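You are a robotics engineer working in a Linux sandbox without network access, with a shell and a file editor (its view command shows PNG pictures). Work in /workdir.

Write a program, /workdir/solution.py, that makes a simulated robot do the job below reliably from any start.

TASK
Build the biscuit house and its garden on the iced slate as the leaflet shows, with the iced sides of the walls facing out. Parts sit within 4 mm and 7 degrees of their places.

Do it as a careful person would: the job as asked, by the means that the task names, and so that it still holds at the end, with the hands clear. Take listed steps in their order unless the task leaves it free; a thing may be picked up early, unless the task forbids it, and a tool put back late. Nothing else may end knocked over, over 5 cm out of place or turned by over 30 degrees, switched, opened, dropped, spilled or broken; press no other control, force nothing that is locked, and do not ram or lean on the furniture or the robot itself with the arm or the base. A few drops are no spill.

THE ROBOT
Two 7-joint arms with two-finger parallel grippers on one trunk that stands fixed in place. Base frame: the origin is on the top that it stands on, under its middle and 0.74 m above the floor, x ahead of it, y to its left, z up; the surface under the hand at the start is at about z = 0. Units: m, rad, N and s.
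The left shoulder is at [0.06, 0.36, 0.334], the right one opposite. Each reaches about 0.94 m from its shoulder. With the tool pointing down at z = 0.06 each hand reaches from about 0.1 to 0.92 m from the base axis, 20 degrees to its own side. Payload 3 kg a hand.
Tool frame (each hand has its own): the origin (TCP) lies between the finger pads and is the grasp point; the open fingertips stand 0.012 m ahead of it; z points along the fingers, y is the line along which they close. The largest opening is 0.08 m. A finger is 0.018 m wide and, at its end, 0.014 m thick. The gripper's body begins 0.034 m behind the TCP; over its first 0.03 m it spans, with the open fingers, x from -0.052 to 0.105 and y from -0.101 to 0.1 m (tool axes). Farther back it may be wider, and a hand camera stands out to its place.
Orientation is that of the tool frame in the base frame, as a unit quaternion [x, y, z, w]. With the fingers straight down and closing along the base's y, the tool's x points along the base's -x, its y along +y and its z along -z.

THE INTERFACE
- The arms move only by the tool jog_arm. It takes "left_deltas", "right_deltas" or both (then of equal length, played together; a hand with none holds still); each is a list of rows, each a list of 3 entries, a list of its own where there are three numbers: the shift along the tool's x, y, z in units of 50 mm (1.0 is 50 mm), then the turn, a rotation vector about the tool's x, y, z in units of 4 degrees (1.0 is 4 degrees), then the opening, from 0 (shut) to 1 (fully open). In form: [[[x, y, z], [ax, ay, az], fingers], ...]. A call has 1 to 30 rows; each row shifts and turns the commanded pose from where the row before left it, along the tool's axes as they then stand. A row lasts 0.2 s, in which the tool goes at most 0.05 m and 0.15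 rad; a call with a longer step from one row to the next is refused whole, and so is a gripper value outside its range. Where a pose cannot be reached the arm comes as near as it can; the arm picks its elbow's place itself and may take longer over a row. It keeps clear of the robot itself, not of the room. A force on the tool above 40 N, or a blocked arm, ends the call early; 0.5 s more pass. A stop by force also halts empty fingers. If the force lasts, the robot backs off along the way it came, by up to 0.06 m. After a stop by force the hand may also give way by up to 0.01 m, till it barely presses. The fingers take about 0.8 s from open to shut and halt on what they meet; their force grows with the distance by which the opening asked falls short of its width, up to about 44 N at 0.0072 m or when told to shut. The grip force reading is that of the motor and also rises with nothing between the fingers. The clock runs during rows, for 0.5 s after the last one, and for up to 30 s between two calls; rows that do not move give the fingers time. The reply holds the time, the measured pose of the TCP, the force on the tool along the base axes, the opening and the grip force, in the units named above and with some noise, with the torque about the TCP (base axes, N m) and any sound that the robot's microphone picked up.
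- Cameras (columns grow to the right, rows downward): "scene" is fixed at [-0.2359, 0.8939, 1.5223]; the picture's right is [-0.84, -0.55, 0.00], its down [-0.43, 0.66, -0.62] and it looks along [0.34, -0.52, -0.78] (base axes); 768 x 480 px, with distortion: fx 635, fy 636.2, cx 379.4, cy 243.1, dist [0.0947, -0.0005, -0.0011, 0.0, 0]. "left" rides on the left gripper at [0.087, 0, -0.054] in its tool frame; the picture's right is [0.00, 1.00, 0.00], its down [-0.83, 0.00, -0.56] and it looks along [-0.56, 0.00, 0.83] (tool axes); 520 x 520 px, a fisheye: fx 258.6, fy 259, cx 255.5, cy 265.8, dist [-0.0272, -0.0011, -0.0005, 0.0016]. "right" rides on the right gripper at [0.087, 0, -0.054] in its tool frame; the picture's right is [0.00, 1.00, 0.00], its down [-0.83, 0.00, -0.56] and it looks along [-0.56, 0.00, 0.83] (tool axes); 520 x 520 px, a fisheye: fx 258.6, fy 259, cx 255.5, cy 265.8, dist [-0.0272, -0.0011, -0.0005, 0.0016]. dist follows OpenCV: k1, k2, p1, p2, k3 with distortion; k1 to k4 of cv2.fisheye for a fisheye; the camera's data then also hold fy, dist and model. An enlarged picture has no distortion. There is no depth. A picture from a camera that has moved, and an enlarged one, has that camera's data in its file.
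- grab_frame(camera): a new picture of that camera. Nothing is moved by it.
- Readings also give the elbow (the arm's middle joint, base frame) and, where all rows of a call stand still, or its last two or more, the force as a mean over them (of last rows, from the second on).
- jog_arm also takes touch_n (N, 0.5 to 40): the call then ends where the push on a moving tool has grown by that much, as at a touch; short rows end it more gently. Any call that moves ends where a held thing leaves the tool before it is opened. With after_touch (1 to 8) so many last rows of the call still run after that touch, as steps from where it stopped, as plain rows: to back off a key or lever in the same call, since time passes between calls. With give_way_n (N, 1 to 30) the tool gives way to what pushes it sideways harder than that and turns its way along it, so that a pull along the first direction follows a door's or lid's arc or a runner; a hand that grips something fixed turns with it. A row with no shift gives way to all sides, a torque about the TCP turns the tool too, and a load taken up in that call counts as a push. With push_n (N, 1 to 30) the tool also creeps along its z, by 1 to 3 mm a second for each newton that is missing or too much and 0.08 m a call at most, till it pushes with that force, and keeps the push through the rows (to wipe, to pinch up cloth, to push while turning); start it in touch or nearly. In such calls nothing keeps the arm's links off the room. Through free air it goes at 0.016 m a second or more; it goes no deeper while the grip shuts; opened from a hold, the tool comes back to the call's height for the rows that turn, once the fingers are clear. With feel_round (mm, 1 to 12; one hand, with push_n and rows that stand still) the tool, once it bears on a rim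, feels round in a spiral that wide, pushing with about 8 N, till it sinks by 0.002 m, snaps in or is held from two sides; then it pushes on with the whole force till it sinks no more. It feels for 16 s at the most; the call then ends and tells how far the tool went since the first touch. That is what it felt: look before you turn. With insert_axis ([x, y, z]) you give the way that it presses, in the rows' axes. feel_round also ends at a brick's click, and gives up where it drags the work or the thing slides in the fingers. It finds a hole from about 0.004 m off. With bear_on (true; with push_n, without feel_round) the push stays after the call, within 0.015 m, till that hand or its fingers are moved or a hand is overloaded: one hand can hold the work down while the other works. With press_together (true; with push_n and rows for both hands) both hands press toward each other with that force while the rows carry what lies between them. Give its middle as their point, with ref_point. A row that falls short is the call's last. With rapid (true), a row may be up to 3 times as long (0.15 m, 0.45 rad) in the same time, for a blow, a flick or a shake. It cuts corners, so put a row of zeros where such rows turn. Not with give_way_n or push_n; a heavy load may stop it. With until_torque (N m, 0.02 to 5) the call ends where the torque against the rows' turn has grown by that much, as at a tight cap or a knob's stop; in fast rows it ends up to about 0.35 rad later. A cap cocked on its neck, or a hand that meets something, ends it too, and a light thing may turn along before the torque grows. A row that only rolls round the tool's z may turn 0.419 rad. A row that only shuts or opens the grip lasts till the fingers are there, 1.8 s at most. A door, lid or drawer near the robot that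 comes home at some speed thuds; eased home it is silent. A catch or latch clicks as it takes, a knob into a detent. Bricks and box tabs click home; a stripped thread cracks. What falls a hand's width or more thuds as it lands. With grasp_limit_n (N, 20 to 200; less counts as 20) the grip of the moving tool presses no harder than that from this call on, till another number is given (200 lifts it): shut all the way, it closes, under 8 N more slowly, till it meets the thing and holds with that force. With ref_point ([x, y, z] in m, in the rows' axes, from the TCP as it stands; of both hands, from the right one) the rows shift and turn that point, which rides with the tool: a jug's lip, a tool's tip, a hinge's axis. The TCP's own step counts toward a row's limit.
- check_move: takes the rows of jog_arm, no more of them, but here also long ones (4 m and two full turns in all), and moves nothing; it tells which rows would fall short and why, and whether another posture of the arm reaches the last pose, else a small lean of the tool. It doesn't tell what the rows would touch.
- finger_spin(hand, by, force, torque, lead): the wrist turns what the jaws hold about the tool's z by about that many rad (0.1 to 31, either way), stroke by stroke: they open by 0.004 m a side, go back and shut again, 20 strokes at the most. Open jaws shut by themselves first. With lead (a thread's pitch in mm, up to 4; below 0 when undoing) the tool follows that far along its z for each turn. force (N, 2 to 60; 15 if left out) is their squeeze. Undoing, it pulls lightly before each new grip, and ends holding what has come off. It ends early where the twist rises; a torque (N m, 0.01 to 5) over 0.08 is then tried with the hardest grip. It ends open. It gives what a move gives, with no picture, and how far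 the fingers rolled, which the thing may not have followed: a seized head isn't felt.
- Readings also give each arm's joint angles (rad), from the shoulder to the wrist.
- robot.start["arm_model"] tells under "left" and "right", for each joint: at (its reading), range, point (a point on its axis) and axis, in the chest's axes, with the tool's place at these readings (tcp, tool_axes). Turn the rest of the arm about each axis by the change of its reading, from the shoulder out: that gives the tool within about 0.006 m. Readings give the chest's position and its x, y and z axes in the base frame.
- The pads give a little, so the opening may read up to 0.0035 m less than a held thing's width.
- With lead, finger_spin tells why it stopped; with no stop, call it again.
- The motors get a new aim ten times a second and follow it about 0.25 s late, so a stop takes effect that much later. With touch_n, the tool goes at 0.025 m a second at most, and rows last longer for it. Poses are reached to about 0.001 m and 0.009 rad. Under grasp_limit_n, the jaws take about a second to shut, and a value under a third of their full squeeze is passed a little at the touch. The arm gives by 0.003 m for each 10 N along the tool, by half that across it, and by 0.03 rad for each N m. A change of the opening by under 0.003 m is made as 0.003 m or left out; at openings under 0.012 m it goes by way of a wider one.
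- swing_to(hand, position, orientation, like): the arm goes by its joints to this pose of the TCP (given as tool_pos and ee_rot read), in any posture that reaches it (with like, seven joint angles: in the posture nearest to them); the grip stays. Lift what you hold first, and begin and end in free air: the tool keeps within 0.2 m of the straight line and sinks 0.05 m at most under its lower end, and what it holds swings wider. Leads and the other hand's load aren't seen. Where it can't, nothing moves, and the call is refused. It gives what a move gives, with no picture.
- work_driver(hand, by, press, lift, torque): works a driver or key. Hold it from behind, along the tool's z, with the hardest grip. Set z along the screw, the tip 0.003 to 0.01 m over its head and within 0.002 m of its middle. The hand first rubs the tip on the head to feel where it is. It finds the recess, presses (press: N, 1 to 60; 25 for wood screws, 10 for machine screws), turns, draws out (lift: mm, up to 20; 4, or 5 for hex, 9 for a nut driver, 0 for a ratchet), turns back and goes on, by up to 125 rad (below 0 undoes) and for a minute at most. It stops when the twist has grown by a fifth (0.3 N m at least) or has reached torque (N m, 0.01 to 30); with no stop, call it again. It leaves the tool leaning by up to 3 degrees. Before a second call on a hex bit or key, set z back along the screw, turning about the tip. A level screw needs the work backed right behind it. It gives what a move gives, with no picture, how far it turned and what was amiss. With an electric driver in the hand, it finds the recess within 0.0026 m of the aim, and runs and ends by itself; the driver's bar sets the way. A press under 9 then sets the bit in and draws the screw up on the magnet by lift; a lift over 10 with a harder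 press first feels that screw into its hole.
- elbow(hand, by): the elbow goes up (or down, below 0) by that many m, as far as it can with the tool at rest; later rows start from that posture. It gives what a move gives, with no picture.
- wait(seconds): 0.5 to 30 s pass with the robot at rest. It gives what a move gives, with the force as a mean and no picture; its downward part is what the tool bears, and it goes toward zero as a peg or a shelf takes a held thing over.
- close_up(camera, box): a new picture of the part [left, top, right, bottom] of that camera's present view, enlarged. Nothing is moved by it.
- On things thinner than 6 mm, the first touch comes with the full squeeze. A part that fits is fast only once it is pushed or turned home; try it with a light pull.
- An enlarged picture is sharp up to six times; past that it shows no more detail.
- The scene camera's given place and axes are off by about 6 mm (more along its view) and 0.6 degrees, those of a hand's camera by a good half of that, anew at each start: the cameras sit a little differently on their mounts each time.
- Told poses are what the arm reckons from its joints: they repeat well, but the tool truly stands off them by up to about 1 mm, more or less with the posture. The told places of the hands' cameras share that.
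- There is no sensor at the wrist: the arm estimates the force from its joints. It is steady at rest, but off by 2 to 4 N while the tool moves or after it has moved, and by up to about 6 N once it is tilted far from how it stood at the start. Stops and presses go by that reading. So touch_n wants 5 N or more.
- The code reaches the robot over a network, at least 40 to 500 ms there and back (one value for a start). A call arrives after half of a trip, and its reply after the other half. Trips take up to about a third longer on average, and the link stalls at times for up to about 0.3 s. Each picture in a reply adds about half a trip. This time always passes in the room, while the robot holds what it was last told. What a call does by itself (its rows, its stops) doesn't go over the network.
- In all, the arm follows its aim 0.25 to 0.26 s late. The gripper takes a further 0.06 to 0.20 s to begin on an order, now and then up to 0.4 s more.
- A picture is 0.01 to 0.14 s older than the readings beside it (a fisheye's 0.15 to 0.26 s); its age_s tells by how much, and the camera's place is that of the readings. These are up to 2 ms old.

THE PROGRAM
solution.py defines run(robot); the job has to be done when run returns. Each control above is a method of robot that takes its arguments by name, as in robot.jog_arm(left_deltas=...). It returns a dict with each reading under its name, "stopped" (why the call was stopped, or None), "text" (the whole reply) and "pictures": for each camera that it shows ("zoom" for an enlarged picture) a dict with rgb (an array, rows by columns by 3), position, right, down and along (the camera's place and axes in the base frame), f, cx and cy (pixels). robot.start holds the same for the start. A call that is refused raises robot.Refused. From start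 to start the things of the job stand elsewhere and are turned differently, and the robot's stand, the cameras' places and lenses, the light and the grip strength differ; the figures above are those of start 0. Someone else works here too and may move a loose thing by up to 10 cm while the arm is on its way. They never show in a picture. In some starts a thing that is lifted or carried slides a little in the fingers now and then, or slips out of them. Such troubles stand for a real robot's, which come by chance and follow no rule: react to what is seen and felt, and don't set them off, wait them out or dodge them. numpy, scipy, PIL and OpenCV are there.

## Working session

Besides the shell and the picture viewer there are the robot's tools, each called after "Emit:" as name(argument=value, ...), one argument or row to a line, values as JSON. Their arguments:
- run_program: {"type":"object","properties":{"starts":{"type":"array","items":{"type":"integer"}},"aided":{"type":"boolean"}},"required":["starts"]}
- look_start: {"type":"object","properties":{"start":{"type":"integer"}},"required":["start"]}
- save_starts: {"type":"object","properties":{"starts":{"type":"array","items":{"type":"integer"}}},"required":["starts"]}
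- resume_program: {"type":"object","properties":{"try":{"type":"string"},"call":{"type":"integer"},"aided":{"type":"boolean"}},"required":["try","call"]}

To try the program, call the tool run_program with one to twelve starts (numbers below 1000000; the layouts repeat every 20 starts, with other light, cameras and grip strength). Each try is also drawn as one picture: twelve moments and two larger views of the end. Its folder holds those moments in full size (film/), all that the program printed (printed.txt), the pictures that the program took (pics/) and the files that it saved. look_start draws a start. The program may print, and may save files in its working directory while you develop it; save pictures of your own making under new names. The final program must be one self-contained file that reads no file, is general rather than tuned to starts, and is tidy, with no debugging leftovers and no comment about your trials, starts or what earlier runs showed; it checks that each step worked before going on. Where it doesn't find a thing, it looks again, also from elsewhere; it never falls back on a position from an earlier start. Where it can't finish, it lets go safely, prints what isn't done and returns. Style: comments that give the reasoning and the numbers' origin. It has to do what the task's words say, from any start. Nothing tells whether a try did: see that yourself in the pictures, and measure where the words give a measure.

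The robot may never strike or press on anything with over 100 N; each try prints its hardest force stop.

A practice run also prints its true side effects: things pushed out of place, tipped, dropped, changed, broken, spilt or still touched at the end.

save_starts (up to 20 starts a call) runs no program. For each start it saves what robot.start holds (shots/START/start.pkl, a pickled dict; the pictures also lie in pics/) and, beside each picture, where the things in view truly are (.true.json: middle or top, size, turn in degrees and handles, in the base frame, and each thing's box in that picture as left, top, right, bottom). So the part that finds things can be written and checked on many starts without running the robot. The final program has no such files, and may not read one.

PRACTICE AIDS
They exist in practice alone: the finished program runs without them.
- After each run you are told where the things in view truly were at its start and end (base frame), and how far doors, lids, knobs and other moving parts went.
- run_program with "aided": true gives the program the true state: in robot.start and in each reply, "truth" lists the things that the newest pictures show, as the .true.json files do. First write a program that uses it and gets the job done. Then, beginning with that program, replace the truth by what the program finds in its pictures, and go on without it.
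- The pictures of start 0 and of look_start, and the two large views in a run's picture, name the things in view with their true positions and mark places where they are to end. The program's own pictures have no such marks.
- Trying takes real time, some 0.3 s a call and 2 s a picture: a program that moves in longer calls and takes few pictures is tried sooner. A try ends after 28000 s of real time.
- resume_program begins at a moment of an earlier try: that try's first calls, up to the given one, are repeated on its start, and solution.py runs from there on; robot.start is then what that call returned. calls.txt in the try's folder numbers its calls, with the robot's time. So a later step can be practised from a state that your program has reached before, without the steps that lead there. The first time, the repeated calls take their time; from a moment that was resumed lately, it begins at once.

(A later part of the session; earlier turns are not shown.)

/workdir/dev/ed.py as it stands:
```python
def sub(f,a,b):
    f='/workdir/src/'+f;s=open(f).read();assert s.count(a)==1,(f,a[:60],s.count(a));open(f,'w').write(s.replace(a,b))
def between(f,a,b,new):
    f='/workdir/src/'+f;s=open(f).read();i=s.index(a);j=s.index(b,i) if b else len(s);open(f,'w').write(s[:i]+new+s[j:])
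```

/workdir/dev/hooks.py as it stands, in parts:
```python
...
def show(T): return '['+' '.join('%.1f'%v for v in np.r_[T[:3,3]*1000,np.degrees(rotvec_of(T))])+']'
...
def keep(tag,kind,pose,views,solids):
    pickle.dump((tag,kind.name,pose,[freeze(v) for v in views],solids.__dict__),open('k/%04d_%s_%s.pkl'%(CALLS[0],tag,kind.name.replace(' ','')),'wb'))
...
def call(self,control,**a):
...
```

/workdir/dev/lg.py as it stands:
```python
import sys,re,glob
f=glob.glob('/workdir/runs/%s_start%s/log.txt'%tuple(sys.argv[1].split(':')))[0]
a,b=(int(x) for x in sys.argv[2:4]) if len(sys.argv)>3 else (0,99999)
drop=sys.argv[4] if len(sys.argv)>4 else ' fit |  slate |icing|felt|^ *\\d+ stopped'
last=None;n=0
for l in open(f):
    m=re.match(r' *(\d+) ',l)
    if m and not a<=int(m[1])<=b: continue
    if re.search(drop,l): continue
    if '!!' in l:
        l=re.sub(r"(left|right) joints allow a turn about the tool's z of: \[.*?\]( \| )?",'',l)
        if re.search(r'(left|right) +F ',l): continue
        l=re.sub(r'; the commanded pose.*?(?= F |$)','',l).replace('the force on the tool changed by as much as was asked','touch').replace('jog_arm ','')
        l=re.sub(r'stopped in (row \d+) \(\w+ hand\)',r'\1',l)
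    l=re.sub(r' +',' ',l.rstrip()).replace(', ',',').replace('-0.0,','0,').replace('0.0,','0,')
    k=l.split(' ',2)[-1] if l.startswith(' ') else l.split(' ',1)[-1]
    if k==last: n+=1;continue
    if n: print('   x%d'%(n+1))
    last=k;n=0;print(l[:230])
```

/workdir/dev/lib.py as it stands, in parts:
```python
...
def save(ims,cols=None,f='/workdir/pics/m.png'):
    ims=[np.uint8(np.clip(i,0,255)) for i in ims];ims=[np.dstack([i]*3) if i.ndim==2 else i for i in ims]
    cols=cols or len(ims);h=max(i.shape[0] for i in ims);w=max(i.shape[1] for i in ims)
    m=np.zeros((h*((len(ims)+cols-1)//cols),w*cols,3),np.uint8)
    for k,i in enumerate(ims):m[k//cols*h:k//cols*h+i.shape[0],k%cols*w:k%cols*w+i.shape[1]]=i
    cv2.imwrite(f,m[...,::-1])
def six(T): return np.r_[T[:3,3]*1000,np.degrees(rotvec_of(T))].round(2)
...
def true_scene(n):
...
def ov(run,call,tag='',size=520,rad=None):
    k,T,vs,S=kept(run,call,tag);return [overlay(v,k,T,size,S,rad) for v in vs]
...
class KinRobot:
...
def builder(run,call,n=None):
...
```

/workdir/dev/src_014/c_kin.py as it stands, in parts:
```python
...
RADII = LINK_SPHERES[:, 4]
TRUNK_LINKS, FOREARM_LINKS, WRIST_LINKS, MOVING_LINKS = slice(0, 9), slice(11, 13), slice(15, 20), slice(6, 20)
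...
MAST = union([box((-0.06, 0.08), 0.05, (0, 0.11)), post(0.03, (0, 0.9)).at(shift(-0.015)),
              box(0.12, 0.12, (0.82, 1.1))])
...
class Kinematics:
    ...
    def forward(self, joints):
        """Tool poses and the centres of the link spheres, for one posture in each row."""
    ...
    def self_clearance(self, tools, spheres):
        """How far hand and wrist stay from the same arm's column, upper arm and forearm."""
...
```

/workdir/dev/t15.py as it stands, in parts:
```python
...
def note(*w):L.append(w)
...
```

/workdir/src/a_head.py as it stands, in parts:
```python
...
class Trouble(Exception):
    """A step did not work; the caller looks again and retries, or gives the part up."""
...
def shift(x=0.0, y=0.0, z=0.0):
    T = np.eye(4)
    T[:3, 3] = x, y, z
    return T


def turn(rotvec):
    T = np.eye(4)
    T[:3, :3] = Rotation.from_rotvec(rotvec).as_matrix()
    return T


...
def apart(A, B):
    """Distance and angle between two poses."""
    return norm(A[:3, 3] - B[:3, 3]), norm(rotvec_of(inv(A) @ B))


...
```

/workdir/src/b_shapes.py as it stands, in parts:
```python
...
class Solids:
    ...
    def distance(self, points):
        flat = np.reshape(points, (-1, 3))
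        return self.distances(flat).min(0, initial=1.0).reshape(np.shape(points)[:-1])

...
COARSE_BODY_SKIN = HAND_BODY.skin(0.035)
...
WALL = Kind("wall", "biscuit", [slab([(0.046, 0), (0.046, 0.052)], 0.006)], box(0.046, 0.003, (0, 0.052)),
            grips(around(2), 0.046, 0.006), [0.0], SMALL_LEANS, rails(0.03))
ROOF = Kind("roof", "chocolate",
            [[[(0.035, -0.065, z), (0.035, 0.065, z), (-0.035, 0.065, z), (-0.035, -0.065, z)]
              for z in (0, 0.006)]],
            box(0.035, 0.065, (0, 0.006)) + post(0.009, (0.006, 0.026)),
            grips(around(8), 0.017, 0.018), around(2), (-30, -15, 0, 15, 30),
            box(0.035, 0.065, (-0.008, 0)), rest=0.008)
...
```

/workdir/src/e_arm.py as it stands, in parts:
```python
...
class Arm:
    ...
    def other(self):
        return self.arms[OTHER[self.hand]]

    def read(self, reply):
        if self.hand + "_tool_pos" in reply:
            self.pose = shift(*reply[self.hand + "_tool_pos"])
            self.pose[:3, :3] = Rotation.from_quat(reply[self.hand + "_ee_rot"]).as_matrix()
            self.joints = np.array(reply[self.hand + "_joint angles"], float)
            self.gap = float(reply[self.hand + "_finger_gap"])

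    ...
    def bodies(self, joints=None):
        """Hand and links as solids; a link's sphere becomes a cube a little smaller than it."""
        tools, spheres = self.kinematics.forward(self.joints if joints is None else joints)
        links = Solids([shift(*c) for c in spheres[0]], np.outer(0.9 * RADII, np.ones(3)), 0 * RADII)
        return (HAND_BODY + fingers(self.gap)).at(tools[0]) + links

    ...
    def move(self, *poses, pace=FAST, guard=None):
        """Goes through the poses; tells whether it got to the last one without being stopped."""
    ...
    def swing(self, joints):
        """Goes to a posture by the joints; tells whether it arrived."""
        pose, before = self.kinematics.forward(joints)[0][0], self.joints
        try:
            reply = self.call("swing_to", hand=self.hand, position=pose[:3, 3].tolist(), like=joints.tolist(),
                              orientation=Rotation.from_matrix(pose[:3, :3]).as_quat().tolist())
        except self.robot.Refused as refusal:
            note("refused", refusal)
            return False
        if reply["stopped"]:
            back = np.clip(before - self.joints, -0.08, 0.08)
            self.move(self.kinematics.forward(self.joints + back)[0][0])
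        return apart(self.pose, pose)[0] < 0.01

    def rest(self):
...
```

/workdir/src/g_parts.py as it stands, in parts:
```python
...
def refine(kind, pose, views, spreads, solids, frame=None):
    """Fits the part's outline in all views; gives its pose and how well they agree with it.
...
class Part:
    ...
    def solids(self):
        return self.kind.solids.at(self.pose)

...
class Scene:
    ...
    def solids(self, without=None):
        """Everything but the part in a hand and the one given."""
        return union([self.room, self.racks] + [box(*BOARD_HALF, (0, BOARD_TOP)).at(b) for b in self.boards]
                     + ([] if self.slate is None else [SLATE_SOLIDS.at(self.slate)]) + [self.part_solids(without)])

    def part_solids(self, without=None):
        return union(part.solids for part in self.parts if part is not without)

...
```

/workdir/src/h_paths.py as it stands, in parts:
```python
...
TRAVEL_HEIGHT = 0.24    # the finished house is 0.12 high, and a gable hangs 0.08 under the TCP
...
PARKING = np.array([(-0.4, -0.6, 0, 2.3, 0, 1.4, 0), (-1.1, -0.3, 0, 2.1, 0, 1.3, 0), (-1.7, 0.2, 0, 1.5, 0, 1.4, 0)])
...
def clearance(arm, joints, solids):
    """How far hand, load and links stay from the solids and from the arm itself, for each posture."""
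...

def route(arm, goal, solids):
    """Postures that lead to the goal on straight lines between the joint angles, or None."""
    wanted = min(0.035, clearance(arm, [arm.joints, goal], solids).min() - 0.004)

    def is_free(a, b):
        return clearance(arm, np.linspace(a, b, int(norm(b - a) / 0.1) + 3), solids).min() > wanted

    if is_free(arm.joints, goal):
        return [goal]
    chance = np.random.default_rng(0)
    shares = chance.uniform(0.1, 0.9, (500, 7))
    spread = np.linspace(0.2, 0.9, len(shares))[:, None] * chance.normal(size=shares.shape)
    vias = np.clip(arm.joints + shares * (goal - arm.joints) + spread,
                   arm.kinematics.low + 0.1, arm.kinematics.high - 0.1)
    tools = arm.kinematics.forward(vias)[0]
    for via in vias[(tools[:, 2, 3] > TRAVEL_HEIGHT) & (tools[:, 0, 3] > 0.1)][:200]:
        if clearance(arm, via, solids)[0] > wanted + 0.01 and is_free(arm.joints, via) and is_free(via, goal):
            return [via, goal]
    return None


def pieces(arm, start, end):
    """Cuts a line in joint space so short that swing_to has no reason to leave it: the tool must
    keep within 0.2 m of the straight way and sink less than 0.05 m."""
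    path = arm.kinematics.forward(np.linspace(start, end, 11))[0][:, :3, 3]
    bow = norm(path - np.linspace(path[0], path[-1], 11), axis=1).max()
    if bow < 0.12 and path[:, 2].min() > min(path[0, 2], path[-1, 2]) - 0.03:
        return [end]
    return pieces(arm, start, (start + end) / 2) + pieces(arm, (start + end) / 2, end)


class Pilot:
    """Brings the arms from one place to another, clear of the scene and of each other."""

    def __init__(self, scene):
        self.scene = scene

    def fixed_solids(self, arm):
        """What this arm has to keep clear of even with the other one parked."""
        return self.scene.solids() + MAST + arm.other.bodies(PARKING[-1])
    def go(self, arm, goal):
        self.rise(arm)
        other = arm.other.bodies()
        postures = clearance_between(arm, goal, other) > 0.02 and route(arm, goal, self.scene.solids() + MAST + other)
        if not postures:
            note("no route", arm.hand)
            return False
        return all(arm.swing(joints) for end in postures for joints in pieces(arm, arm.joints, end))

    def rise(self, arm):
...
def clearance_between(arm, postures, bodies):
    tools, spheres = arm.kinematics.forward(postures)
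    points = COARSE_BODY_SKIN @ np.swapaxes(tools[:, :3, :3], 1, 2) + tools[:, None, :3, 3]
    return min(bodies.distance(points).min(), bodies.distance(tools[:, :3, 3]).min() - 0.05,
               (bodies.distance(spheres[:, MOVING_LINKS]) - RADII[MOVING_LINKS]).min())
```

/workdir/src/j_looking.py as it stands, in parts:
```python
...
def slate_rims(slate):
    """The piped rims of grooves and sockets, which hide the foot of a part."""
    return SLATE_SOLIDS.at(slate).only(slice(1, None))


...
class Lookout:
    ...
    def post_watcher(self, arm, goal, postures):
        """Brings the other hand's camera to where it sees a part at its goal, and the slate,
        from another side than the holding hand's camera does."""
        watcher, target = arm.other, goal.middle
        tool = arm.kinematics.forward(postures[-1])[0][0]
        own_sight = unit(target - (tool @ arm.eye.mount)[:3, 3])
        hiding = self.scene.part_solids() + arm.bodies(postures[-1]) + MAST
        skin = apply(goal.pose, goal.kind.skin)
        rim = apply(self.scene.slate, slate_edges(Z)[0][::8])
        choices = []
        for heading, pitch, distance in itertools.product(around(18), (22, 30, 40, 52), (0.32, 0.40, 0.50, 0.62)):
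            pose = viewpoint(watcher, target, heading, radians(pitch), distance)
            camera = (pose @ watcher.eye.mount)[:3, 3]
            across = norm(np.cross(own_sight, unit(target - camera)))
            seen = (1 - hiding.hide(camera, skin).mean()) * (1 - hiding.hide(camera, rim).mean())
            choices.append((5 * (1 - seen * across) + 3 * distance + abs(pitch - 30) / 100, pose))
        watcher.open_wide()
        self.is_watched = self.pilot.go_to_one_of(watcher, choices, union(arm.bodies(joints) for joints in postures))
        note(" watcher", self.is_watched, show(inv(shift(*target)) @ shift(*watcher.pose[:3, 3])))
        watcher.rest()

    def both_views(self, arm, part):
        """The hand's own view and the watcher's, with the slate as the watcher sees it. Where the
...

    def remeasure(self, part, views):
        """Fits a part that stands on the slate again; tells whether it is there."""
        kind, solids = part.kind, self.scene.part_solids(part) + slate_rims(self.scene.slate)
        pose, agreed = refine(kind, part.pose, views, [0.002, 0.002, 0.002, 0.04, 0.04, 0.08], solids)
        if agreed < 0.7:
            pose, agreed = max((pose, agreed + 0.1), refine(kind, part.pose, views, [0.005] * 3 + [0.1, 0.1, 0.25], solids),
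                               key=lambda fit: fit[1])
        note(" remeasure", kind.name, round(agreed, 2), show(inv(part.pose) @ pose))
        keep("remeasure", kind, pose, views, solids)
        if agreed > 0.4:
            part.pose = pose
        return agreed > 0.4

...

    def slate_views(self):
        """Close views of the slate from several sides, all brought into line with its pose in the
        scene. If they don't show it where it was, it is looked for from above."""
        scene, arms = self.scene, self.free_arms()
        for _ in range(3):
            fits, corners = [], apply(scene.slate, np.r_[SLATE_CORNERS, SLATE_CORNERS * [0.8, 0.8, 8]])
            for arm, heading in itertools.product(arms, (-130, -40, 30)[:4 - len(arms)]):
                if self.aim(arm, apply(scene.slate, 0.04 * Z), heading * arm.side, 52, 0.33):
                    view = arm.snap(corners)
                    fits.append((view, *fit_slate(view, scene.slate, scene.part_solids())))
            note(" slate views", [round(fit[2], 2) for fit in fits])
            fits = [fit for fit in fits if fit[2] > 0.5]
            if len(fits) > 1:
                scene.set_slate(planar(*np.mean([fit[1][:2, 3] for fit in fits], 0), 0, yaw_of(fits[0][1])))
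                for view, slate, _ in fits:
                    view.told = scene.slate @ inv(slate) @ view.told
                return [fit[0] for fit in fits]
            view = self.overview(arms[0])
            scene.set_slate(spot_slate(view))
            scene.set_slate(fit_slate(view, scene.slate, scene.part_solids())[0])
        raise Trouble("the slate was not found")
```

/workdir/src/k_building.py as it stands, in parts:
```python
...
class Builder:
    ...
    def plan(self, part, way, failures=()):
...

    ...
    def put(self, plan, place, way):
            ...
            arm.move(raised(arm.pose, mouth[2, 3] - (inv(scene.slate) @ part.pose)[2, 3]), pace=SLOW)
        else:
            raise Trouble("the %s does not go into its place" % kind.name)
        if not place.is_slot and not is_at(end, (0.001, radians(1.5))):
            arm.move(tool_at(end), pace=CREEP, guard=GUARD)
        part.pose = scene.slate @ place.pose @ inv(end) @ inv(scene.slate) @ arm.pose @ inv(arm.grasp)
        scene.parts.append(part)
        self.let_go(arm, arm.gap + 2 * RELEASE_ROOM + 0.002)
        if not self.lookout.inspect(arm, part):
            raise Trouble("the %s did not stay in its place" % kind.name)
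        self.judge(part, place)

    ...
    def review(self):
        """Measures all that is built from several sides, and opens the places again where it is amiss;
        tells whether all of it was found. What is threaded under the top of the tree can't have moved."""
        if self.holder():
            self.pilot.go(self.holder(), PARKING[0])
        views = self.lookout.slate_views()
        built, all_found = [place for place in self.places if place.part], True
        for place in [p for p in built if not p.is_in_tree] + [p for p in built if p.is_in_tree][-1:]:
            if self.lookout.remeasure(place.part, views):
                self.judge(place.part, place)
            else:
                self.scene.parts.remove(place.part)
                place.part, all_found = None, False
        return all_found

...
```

```bash
cd /workdir; export OMP_NUM_THREADS=1; cat >> dev/lib.py <<'E'
import re
def at_call(run,call):
    """Builder with the scene of the last fill and the joints at this call."""
    b,P=builder(run,call);A={a.hand:a for a in b.arms}
    for l in open('/workdir/runs/%s/trace.txt'%run):
        w=l.split()
        if int(w[0])>call:break
        a=A[w[4]];a.joints=np.array(re.findall(r'\[([^\]]*)\]',l)[1].split(),float);a.pose=a.kinematics.forward(a.joints)[0][0]
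    return b,P
def parts_of(arm,q,S):
    t,sp=arm.kinematics.forward(q);skin=COARSE_BODY_SKIN@np.swapaxes(t[:,:3,:3],1,2)+t[:,None,:3,3]
    return np.round([S.distance(skin).min(),(S.distance(sp[:,MOVING_LINKS])-RADII[MOVING_LINKS]).min()],3)
E
cat > /tmp/t.py <<'E'
exec(open('/workdir/dev/lib.py').read())
for R,c in (('015_start6',310),('015_start2',258),('015_start2',263),('015_start4',371),('015_start16',132)):
    b,P=at_call(R,c);print(R,c)
    for a in b.arms:
        print(' ',a.hand,a.joints.round(2),six(a.pose)[:3],'other',parts_of(a,a.joints,a.other.bodies()),'scene',parts_of(a,a.joints,b.scene.solids()),'mast',parts_of(a,a.joints,MAST),'self',a.kinematics.self_clearance(*a.kinematics.forward(a.joints)),[ (round(clearance_between(a,q,a.other.bodies()),2),route(a,q,b.scene.solids()+MAST+a.other.bodies()) is not None) for q in PARKING])
E
python /tmp/t.py; ls runs/015_start6/film; D=' fit |  slate |icing|felt|^ *\d+ stopped|held|calibrated|cwd'; python dev/lg.py 015:2 225 345 "$D" | head -50
```

```text
015_start6 310
  left [ 1.3  -1.15  1.    2.67  0.44  1.5   1.74] [-114.48  138.29  308.94] other [0.236 0.16 ] scene [0.302 0.301] mast [0.07 0.14] self [0.0837] [(np.float64(0.06), False), (np.float64(0.1), False), (np.float64(0.11), False)]
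  right [ 0.98  0.7   0.24  1.26 -0.36  1.77 -1.79] [362.53 182.95 240.58] other [0.142 0.073] scene [0.175 0.199] mast [0.321 0.101] self [0.1312] [(np.float64(0.31), False), (np.float64(0.34), False), (np.float64(0.38), False)]
015_start2 258
  left [ 0.04  0.9   1.07  1.57 -0.48  1.48 -2.3 ] [ 438.68 -114.17  195.95] other [0.152 0.04 ] scene [0.104 0.144] mast [0.364 0.286] self [0.1499] [(np.float64(0.17), True), (np.float64(0.15), True), (np.float64(0.17), True)]
  right [ 0.91  0.04  0.29  2.25 -0.26  1.43  1.3 ] [252.39  -1.18 240.48] other [0.09 0.04] scene [0.164 0.242] mast [0.126 0.083] self [0.1495] [(np.float64(0.22), False), (np.float64(0.32), False), (np.float64(0.33), False)]
015_start2 263
  left [-0.39 -0.6  -0.01  2.3   0.    1.4   0.  ] [408.1  507.1  470.28] other [0.636 0.42 ] scene [0.331 0.328] mast [0.442 0.174] self [0.1822] [(np.float64(0.42), True), (np.float64(0.46), True), (np.float64(0.54), True)]
  right [-0.31 -0.51  0.22  2.09  0.16  1.97  1.02] [ 366.55 -339.62  498.84] other [0.555 0.42 ] scene [0.185 0.155] mast [0.338 0.157] self [0.1146] [(np.float64(0.42), True), (np.float64(0.46), True), (np.float64(0.55), True)]
015_start4 371
  left [ 0.19  0.33  0.71  1.61 -0.19  1.42 -2.91] [483.7  -80.6  366.63] other [0.193 0.033] scene [0.194 0.233] mast [0.404 0.177] self [0.1952] [(np.float64(0.07), True), (np.float64(0.04), True), (np.float64(0.07), True)]
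  right [ 1.29  0.19  0.05  2.06 -0.43  1.2   1.22] [244.69 132.47 240.33] other [0.03  0.033] scene [0.173 0.181] mast [0.144 0.051] self [0.1609] [(np.float64(0.21), False), (np.float64(0.26), False), (np.float64(0.33), False)]
015_start16 132
  left [ 0.18  0.93  1.03  1.42 -0.56  1.63 -2.58] [ 434.92 -131.91  201.78] other [0.133 0.051] scene [0.115 0.168] mast [0.351 0.276] self [0.158] [(np.float64(0.2), True), (np.float64(0.18), True), (np.float64(0.21), True)]
  right [ 0.6  -0.19  0.54  2.5   0.28  0.92 -2.38] [226.46  38.68 239.58] other [0.065 0.051] scene [0.168 0.161] mast [0.169 0.08 ] self [0.1822] [(np.float64(0.17), False), (np.float64(0.29), False), (np.float64(0.3), False)]
00_0s.png
01_40s.png
02_87s.png
03_164s.png
04_234s.png
05_327s.png
06_504s.png
07_723s.png
08_895s.png
09_1052s.png
10_1298s.png
11_1485s.png
 225 remeasure round window gable 0.99 [-0.0 -0.3 -0.0 -0.2 -0.0 -0.2]
 225 JUDGE round window gable [0.0 -0.6 -0.3 -0.4 -0.2 -0.0] [0.0005 0.0077] True
 225 remeasure door gable 0.96 [0.0 -0.3 0.0 -0.1 -0.0 0.7]
 225 JUDGE door gable [-0.2 0.1 -0.1 -0.2 0.2 0.5] [0.0003 0.0093] True
 225 remeasure wall 0.82 [-0.2 -0.0 0.3 -0.1 0.1 0.2]
 225 JUDGE wall [-0.3 0.4 -0.3 0.2 0.1 0.1] [0.0005 0.004 ] True
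 225 remeasure wall 0.79 [0.9 -2.4 0.9 -2.4 0.3 -0.2]
 225 JUDGE wall [0.8 -2.4 -0.1 -2.5 0.0 0.0] [0.0015 0.0441] True
 225 == FILL roof clock 414.3 real 1079
 225 PLAN roof right 0.26 [0.0 0.0 20.5 127.3 127.3 -0.0]
 228 confirm roof 0.68 0.91 [-0.2 -0.2 1.5 -0.2 -0.1 -0.0]
 231 grip 0.0167 0.018 [-0.7 -0.2 0.2 0.1 -0.1 0.1]
 236 watcher True [184.9 -66.1 109.4 0.0 0.0 0.0]
 252 seated roof [-0.1 0.2 0.7 -0.2 -0.1 0.3]
 257 remeasure roof 0.84 [0.1 0.6 -1.4 0.1 -0.0 -0.5]
 257 JUDGE roof [0.0 0.9 -0.7 -0.1 -0.1 -0.2] [0.0011 0.004 ] True
 257 == FILL roof clock 469.5 real 1233
 257 PLAN roof left 0.31 [0.9 0.0 22.4 -178.5 0.0 23.5]
 258 no route right
   x3
 259 no route left
 259 no route right
   x3
 259 no route left
 263 refused it found no way there; nothing moved
 263 no route left
 263 TROUBLE the way to the roof is blocked
 278 remeasure round window gable 0.97 [-0.1 -0.0 -0.0 0.0 0.2 0.1]
 278 JUDGE round window gable [-0.1 -0.7 -0.4 -0.4 -0.0 0.1] [0.0006 0.0069] True
 278 remeasure door gable 0.9 [0.0 -0.1 0.0 -0.2 -0.3 0.0]
 278 JUDGE door gable [-0.2 0.0 -0.1 -0.4 -0.1 0.5] [0.0005 0.011 ] True
 278 remeasure wall 0.69 [-1.0 -4.5 0.1 -1.3 0.9 1.3]
 278 JUDGE wall [-1.2 -4.1 -0.2 -1.1 1.0 1.4] [0.0037 0.0359] False
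 278 remeasure wall 0.86 [-0.1 -0.5 -0.1 -0.5 -0.0 0.0]
 278 JUDGE wall [0.8 -2.9 -0.2 -3.1 0.0 0.1] [0.0017 0.0535] True
 278 remeasure roof 0.83 [-0.0 0.6 1.4 -0.1 0.0 -0.1]
 278 JUDGE roof [-0.0 1.5 0.7 -0.2 -0.1 -0.3] [0.0017 0.0059] True
 342 == FILL wall clock 648.6 real 1625
 342 TROUBLE no wall was found
```

```bash
cd /workdir; export OMP_NUM_THREADS=1; sed -n '257,266p' runs/015_start2/trace.txt | cut -c1-260; grep -n "^ 355" runs/015_start10/log.txt | head -3;  sed -n '352,356p' runs/015_start10/trace.txt | cut -c1-260; grep -i -B1 -A1 refus runs/015_start2/calls.txt | cut -c1-300 | head; cat > /tmp/t.py <<'E'
exec(open('/workdir/dev/lib.py').read())
for R,c in (('015_start6',310),('015_start2',258),('015_start4',371),('015_start16',132)):
    b,P=at_call(R,c);print(R,c)
    for a in b.arms:
        Q=np.linspace(a.joints,PARKING[0],20);t=time.time();clearance(a,Q,b.scene.solids()+MAST+a.other.bodies());t=time.time()-t
        print(' ',a.hand,'other',parts_of(a,Q,a.other.bodies()),'scene',parts_of(a,Q,b.scene.solids()),'mast',parts_of(a,Q,MAST),'self',a.kinematics.self_clearance(*a.kinematics.forward(Q)).min(),round(t,3),len(b.scene.solids().poses))
E
python /tmp/t.py
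```

```text
257 469.5 1233 grab_frame right [251.5 -1.5 155.2 -2.1 169.4 -53.7] [ 0.922  0.195  0.271  2.3   -0.323  1.241  1.375] None 0.0267 None 
258 473.8 1240 jog_arm right [252.0 -1.3 240.2 -2.1 169.4 -53.5] [ 0.913  0.037  0.288  2.25  -0.265  1.428  1.295] None 0.0267 [2.0, -0.5, -0.6] []
259 483.9 1267 jog_arm left [437.6 -114.5 240.1 -168.4 29.6 38.8] [ 0.03   0.848  1.105  1.531 -0.433  1.553 -2.3  ] None 0.08 [-0.4, -1.1, -1.2] []
260 494.4 1295 swing_to left [550.9 218.1 323.6 -112.4 -111.1 -0.2] [-0.213  0.127  0.583  1.915 -0.223  1.478 -1.143] [-0.185   0.124   0.5525  1.9155 -0.2165  1.4765 -1.15  ] 0.08 [-0.5, -1.8, -1.3] []
261 497.0 1300 swing_to left [407.8 507.2 470.1 -35.5 174.1 0.2] [-0.391 -0.599 -0.009  2.3    0.     1.4    0.003] [-0.4 -0.6  0.   2.3  0.   1.4  0. ] 0.08 [0.0, -1.7, -1.4] []
262 505.0 1322 swing_to right [366.5 -339.5 499.0 -83.7 -132.6 10.9] [-0.309 -0.511  0.225  2.091  0.162  1.972  1.023] [-0.3228 -0.51    0.2343  2.089   0.1669  1.9744  1.016 ] 0.0267 [0.8, -1.1, 0.4] []
264 508.4 1329 swing_to left [354.2 51.3 246.6 -162.8 -76.2 0.2] [ 0.606 -0.244  0.206  2.576  0.068  0.81  -1.508] [ 0.633  -0.2482  0.1766  2.5805  0.0598  0.8065 -1.5061] 0.08 [0.9, 0.6, 0.4] []
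265 509.8 1330 wait left [354.3 51.4 246.8 -162.9 -76.1 -0.0] [ 0.606 -0.244  0.206  2.576  0.066  0.81  -1.508] None 0.08 [0.5, 0.1, 0.3] []
266 509.8 1332 close_up left [354.3 51.4 246.8 -162.9 -76.1 -0.0] [ 0.606 -0.244  0.206  2.576  0.066  0.81  -1.508] None 0.08 None 
267 514.1 1339 swing_to left [189.2 37.2 247.2 61.8 168.8 0.0] [ 1.051 -0.511  0.15   2.812  0.096  0.836  0.417] [ 1.0726 -0.509   0.1265  2.8111  0.0828  0.8378  0.4296] 0.08 [0.1, -0.8, -1.8] []
210: 355 refused it found no way there; nothing moved
353 655.3 1633 swing_to right [186.4 120.3 239.7 -28.8 159.2 -31.8] [ 0.209  0.442  1.33   2.107 -0.754  1.403  1.552] [ 0.1833  0.4945  1.3727  2.1016 -0.796   1.4382  1.5827] 0.0164 [0.2, -0.6, -1.6] []
354 658.3 1642 jog_arm left [-21.9 986.5 456.6 -134.0 117.8 2.5] [-1.644  0.202 -0.065  1.497  0.016  1.403 -0.01 ] None 0.08 [-0.2, -1.6, -0.9] []
356 662.0 1653 swing_to left [577.8 647.9 333.5 -74.3 -157.3 15.0] [-1.185  0.337  0.77   1.693 -0.195  1.403 -1.251] [-1.1764  0.3311  0.7572  1.6939 -0.1886  1.4013 -1.2523] 0.08 [-1.1, -0.8, -1.7] []
357 664.6 1660 swing_to left [476.6 13.1 366.0 -175.5 31.6 12.2] [-0.709  0.476  1.587  1.892 -0.408  1.403 -2.489] [-0.7087  0.4601  1.5795  1.8908 -0.3931  1.3995 -2.4946] 0.08 [-1.1, -1.6, -1.7] []
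358 665.9 1663 wait left [477.3 14.0 365.8 -175.7 31.3 12.3] [-0.71   0.476  1.588  1.892 -0.407  1.401 -2.489] None 0.08 [-0.6, -1.1, -1.7] []
015_start6 310
  left other [-0.052 -0.05 ] scene [0.302 0.301] mast [-0.024 -0.048] self 0.08372307047916375 0.068 55
  right other [0.142 0.073] scene [-0.03  -0.003] mast [0.321 0.101] self 0.1312300542530386 0.044 55
015_start2 258
  left other [0.143 0.04 ] scene [0.032 0.119] mast [0.364 0.172] self 0.14471779386797748 0.045 55
  right other [-0.042 -0.068] scene [0.057 0.074] mast [0.126 0.083] self 0.1474936974572092 0.046 55
015_start4 371
  left other [0.166 0.033] scene [0.177 0.233] mast [0.404 0.165] self 0.14805507248614352 0.061 62
  right other [-0.03  -0.079] scene [0.    0.012] mast [0.144 0.051] self 0.15907965408336203 0.051 62
015_start16 132
  left other [0.133 0.051] scene [0.055 0.162] mast [0.351 0.172] self 0.13808778148149656 0.046 55
  right other [-0.045 -0.063] scene [-0.014  0.022] mast [0.169 0.08 ] self 0.16131665853557695 0.047 55
```

```bash
cd /workdir; export OMP_NUM_THREADS=1; grep -c -E " right \[[^]]*\] \[ ?-1\.[0-9]+ +(-0\.[23]|0\.[12])[0-9]* +-?0\.0" runs/015_start*/trace.txt; ls runs/015_start6/k | grep 0231; cat > /tmp/t.py <<'E'
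exec(open('/workdir/dev/lib.py').read())
ims=ov('015_start6',231,'remeasure_wall',380,.075)+ov('015_start2',278,'remeasure_wall',380,.075)
save(ims,4)
E
python /tmp/t.py
```

```text
runs/015_start10/trace.txt:0
runs/015_start16/trace.txt:0
runs/015_start18/trace.txt:0
runs/015_start2/trace.txt:0
runs/015_start4/trace.txt:2
runs/015_start6/trace.txt:0
0231_remeasure_doorgable.pkl
0231_remeasure_roundwindowgable.pkl
0231_remeasure_wall.pkl
0231_state.pkl
```

View /workdir/pics/m.png

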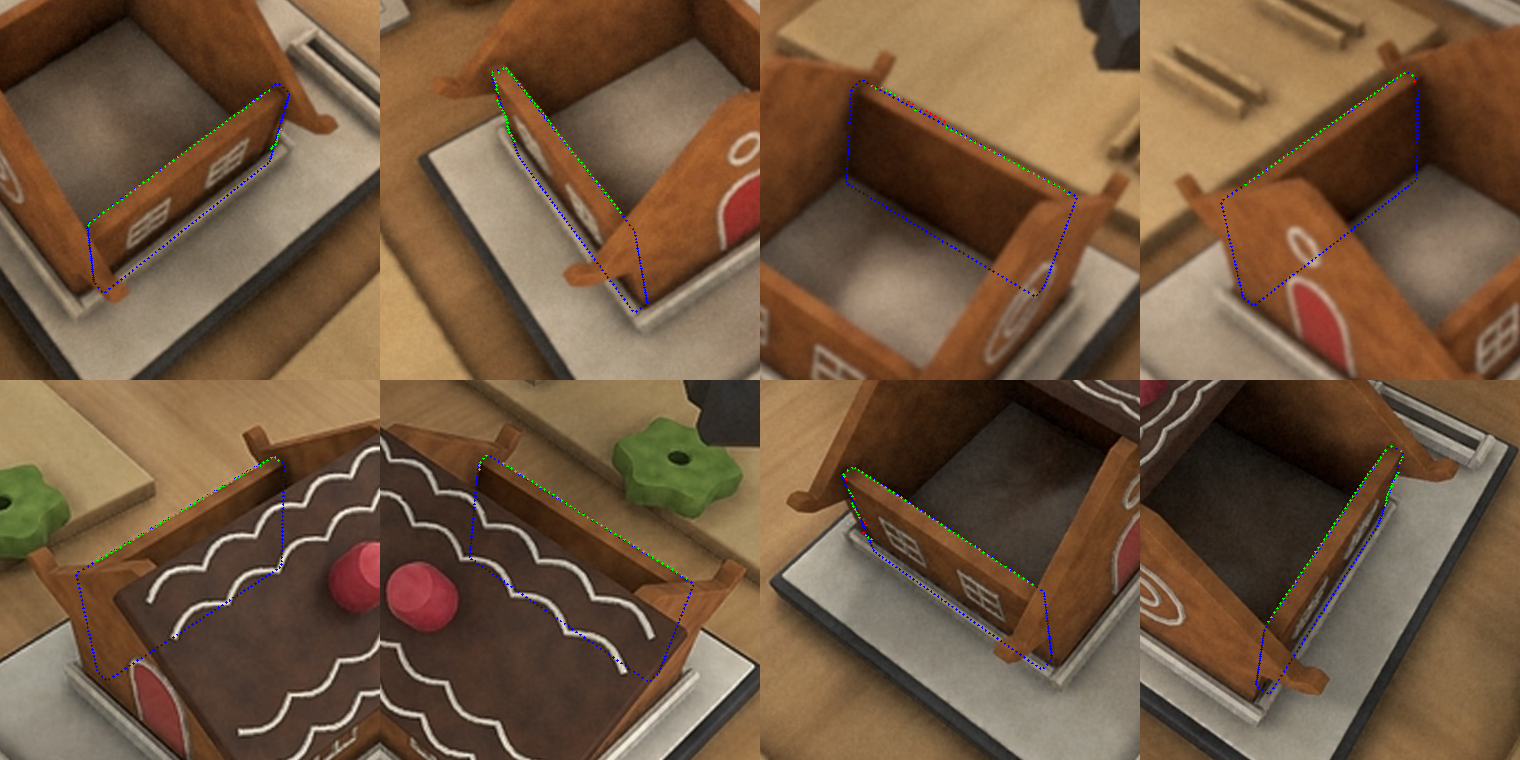

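```bash
cd /workdir; export OMP_NUM_THREADS=1; cat > /tmp/e6.py <<'E'
import sys;sys.path.insert(0,'/workdir/dev')
from ed import *
between('h_paths.py','def route(','def pieces','''def route(arm, goal, solids):
    """Postures that lead to the goal on straight lines between the joint angles, or None.
    Random trees grow from both ends until they meet; then the way is shortened."""
    kinematics, chance, ends = arm.kinematics, np.random.default_rng(0), np.array([arm.joints, goal])
    wanted = min(0.03, clearance(arm, ends, solids).min() - 0.004)
    lowest = min(TRAVEL_HEIGHT, kinematics.forward(ends)[0][:, 2, 3].min()) - 0.05

    def advance(a, b):
        """The farthest that the arm gets from a towards b, less a margin where it is blocked."""
        line = np.linspace(a, b, int(norm(b - a) / 0.1) + 3)
        blocked = (clearance(arm, line, solids) < wanted) | (kinematics.forward(line)[0][:, 2, 3] < lowest)
        return line[max(0, blocked.argmax() - 2)] if blocked.any() else b

    def grow(tree, aim):
        branch = min(tree, key=lambda way: norm(way[-1] - aim))
        tree.append(branch + [advance(branch[-1], aim)])
        return tree[-1]

    trees = [[arm.joints]], [[goal]]
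    for i in range(160):
        aim = ends[0] + chance.uniform(size=7) * (ends[1] - ends[0]) + min(0.3 + i / 60, 1) * chance.normal(size=7)
        first = grow(trees[i % 2], np.clip(aim, kinematics.low + 0.1, kinematics.high - 0.1)) if i else trees[0][0]
        second = grow(trees[1 - i % 2], first[-1])
        if second[-1] is first[-1]:
            way, short = (first + second[-2::-1])[::(-1) ** i], []
            while len(way) > 1:
                way = way[next((k for k in range(len(way) - 1, 1, -1) if advance(way[0], way[k]) is way[k]), 1):]
                short.append(way[0])
            return short
    return None


''')
between('h_paths.py','def pieces','class Pilot','''def is_direct(arm, start, end):
    """Whether swing_to has no reason to leave this line in joint space: the tool must keep within
    0.2 m of the straight way and sink less than 0.05 m."""
    path = arm.kinematics.forward(np.linspace(start, end, 11))[0][:, :3, 3]
    bow = norm(path - np.linspace(path[0], path[-1], 11), axis=1).max()
    return bow < 0.12 and path[:, 2].min() > min(path[0, 2], path[-1, 2]) - 0.03


def swing_along(arm, start, end, retries=2):
    """Follows a line in joint space, in halves where it is not direct or the robot refuses it."""
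    if is_direct(arm, start, end):
        if arm.swing(end):
            return True
        retries -= 1
    middle = (start + end) / 2
    return retries >= 0 and swing_along(arm, start, middle, retries) and swing_along(arm, middle, end, retries)


''')
sub('h_paths.py','''        return all(arm.swing(joints) for end in postures for joints in pieces(arm, arm.joints, end))
''','''        return all(swing_along(arm, arm.joints, end) for end in postures)
''')
sub('e_arm.py','''        """Goes to a posture by the joints; tells whether it arrived."""''','''        """Goes to a posture by the joints; gives False if the robot finds no way there."""''')
sub('e_arm.py','''            note("refused", refusal)''','''            note("refused", refusal, self.hand, self.joints, joints, self.other.joints)''')
sub('e_arm.py','''            self.move(self.kinematics.forward(self.joints + back)[0][0])
''','''            self.move(self.kinematics.forward(self.joints + back)[0][0])
            raise Trouble("the %s arm was stopped on its way" % self.hand)
''')
sub('j_looking.py','''            choices.append((5 * (1 - seen * across) + 3 * distance + abs(pitch - 30) / 100, pose))''','''            cramped = 10 * max(0, 0.2 - pose[0, 3])         # beside the mast
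            choices.append((5 * (1 - seen * across) + 3 * distance + abs(pitch - 30) / 100 + cramped, pose))''')
between('j_looking.py','    def remeasure','    def slate_views','''    def remeasure(self, part, place, views):
        """Fits a part at its place; tells whether it is there. Much of it is hidden there, so the fit
        starts from what the place allows: in a slot, a part can only lean."""
        kind, solids = part.kind, self.scene.part_solids(part) + slate_rims(self.scene.slate)
        seat = min((self.scene.slate @ place.pose @ turn(angle * Z) for angle in kind.turns),
                   key=lambda pose: apart(pose, part.pose)[1])
        spreads = [0.001, 0.0005, 0.0007, 0.04, 0.02, 0.01] if place.is_slot else [0.0015, 0.0015, 0.001, 0.02, 0.02, 0.08]
        pose, agreed = refine(kind, seat, views, spreads, solids, frame=seat @ shift(z=0.005))
        if agreed < 0.8:
            loose = refine(kind, part.pose, views, [0.005] * 3 + [0.1, 0.1, 0.25], solids)
            note("  loose", round(agreed, 2), round(loose[1], 2), show(inv(seat) @ loose[0]))
            pose, agreed = loose if loose[1] > agreed + 0.15 else (pose, agreed)
        note(" remeasure", kind.name, round(agreed, 2), show(inv(seat) @ pose))
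        keep("remeasure%d" % (1000 * place.pose[0, 3]), kind, pose, views, solids)
        if agreed > 0.4:
            part.pose = pose
        return agreed > 0.4

    def inspect(self, arm, part, place):
        """Measures a part that this hand has just let go of; tells whether it is there."""
        own, watched, slate = self.both_views(arm, part)
        watched.told = self.scene.slate @ inv(slate) @ watched.told
        return self.remeasure(part, place, [own, watched])

''')
sub('k_building.py','self.lookout.inspect(arm, part):','self.lookout.inspect(arm, part, place):')
sub('k_building.py','''tells whether all of it was found. What is threaded under the top of the tree can't have moved."""''','''tells whether all of it was found. Walls under a roof and the lower parts of the tree can't be
        seen, but they can't have been moved either."""''')
sub('k_building.py','''        for place in [p for p in built if not p.is_in_tree] + [p for p in built if p.is_in_tree][-1:]:
            if self.lookout.remeasure(place.part, views):
''','''        for i, place in enumerate(built):
            if any(p.is_in_tree and place.is_in_tree or (p.kind, place.kind) == (ROOF, WALL) for p in built[i + 1:]):
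                continue
            if self.lookout.remeasure(place.part, place, views):
''')
E
python /tmp/e6.py; cat > /tmp/t.py <<'E'
exec(open('/workdir/dev/lib.py').read())
for R,c in (('015_start6',310),('015_start2',258),('015_start4',371),('015_start16',132)):
    b,P=at_call(R,c);print(R,c)
    for a in b.arms:
        o=[]
        for q in PARKING:
            t=time.time();r=route(a,q,b.scene.solids()+MAST+a.other.bodies());o.append((r and len(r),r and round(norm(np.diff([a.joints]+r,axis=0),axis=1).sum()/norm(q-a.joints),1),round(time.time()-t,1)))
        print(' ',a.hand,o)
E
python /tmp/t.py
cat > dev/t20.py <<'E'
exec(open('/workdir/dev/lib.py').read())
def true_builder(n):
    b=Builder(KinRobot(n));t=true_scene(n);t.columns=b.scene.columns;b.scene.__dict__.update(t.__dict__);return b
if __name__=='__main__':
  for n in map(int,sys.argv[1:]):
    b=true_builder(n);sc=b.scene;o=[];t0=time.time()
    for pl in b.places:
            c=[p for p in sc.parts if p.kind is pl.kind and not p.place]
            if not c:continue
            P,p=min([(b.plan(p,pl.way),p) for p in c],key=lambda q:q[0].cost if q[0] else 99)
            lean=P and np.degrees(np.arctan2(P.grasp[2,0],-P.grasp[2,2]))
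            o.append(pl.kind.name[:6]+(' %s %.1f/%.0f'%(P.arm.hand[0],P.cost,lean) if P else ' NONE!!!')) if not P or P.cost>2 else 0
            p.pose=sc.slate@pl.pose;p.place=pl
    print(n,six(sc.slate)[[0,1,5]],round(time.time()-t0),'; '.join(o),flush=True)
E
python dev/t20.py 0 1 2 3 4 5 6 7 8 9 > dev/o1 2>&1 & python dev/t20.py 10 11 12 13 14 15 16 17 18 19 > dev/o2 2>&1; wait; cat dev/o1 dev/o2
```

```text
015_start6 310
  left [(3, np.float64(2.0), 6.8), (2, np.float64(2.4), 3.5), (2, np.float64(2.1), 11.4)]
  right [(2, np.float64(1.1), 0.9), (3, np.float64(1.9), 5.6), (3, np.float64(1.9), 3.7)]
015_start2 258
  left [(1, np.float64(1.0), 0.1), (2, np.float64(1.3), 1.2), (2, np.float64(1.5), 0.6)]
  right [(3, np.float64(3.5), 2.9), (6, np.float64(5.0), 4.8), (None, None, 13.4)]
015_start4 371
  left [(1, np.float64(1.0), 0.1), (1, np.float64(1.0), 0.1), (1, np.float64(1.0), 0.1)]
  right [(None, None, 12.7), (None, None, 18.6), (None, None, 19.9)]
015_start16 132
  left [(1, np.float64(1.0), 0.1), (2, np.float64(1.3), 1.3), (2, np.float64(1.5), 0.8)]
  right [(4, np.float64(1.6), 8.5), (None, None, 13.3), (None, None, 15.3)]
0 [339. -46. -84.] 30 tiny s r 6.4/-10
1 [ 332.  -46. -100.] 26 medium r 5.8/-10; tiny s r 2.1/30
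2 [279. -38.  95.] 33 tiny s r 4.9/-10
3 [344.  45. -92.] 30 wafer  r 2.5/-20
4 [322.  51. -23.] 31 wafer  r 2.9/20
5 [339. -48.  91.] 34 tiny s r 4.6/-10
6 [333.  65. -92.] 33 
7 [318.  52. -28.] 30 medium NONE!!!
8 [ 359.   54. -100.] 25 medium NONE!!!
9 [307.  62. 175.] 31 tiny s l 6.3/40
10 [266.  60. -22.] 31 tiny s l 2.5/-20; fence NONE!!!
11 [282. -49. 145.] 28 medium r 2.2/40; tiny s r 5.9/-20; mering NONE!!!
12 [266. -45. 178.] 34 medium r 6.7/-20; tiny s r 3.0/30
13 [292.  60.   1.] 33 
14 [329.  71. -11.] 29 medium NONE!!!
15 [299.   5. -14.] 28 small  r 5.2/-10
16 [264.  73.  12.] 33 wall NONE!!!
17 [ 281.  -42. -168.] 28 wafer  r 2.4/30; medium l 3.5/30; tiny s NONE!!!
18 [ 344.   52. -100.] 32 medium l 5.9/-20
19 [336.  63.   9.] 28 wafer  r 2.2/20; medium r 7.6/-10
```

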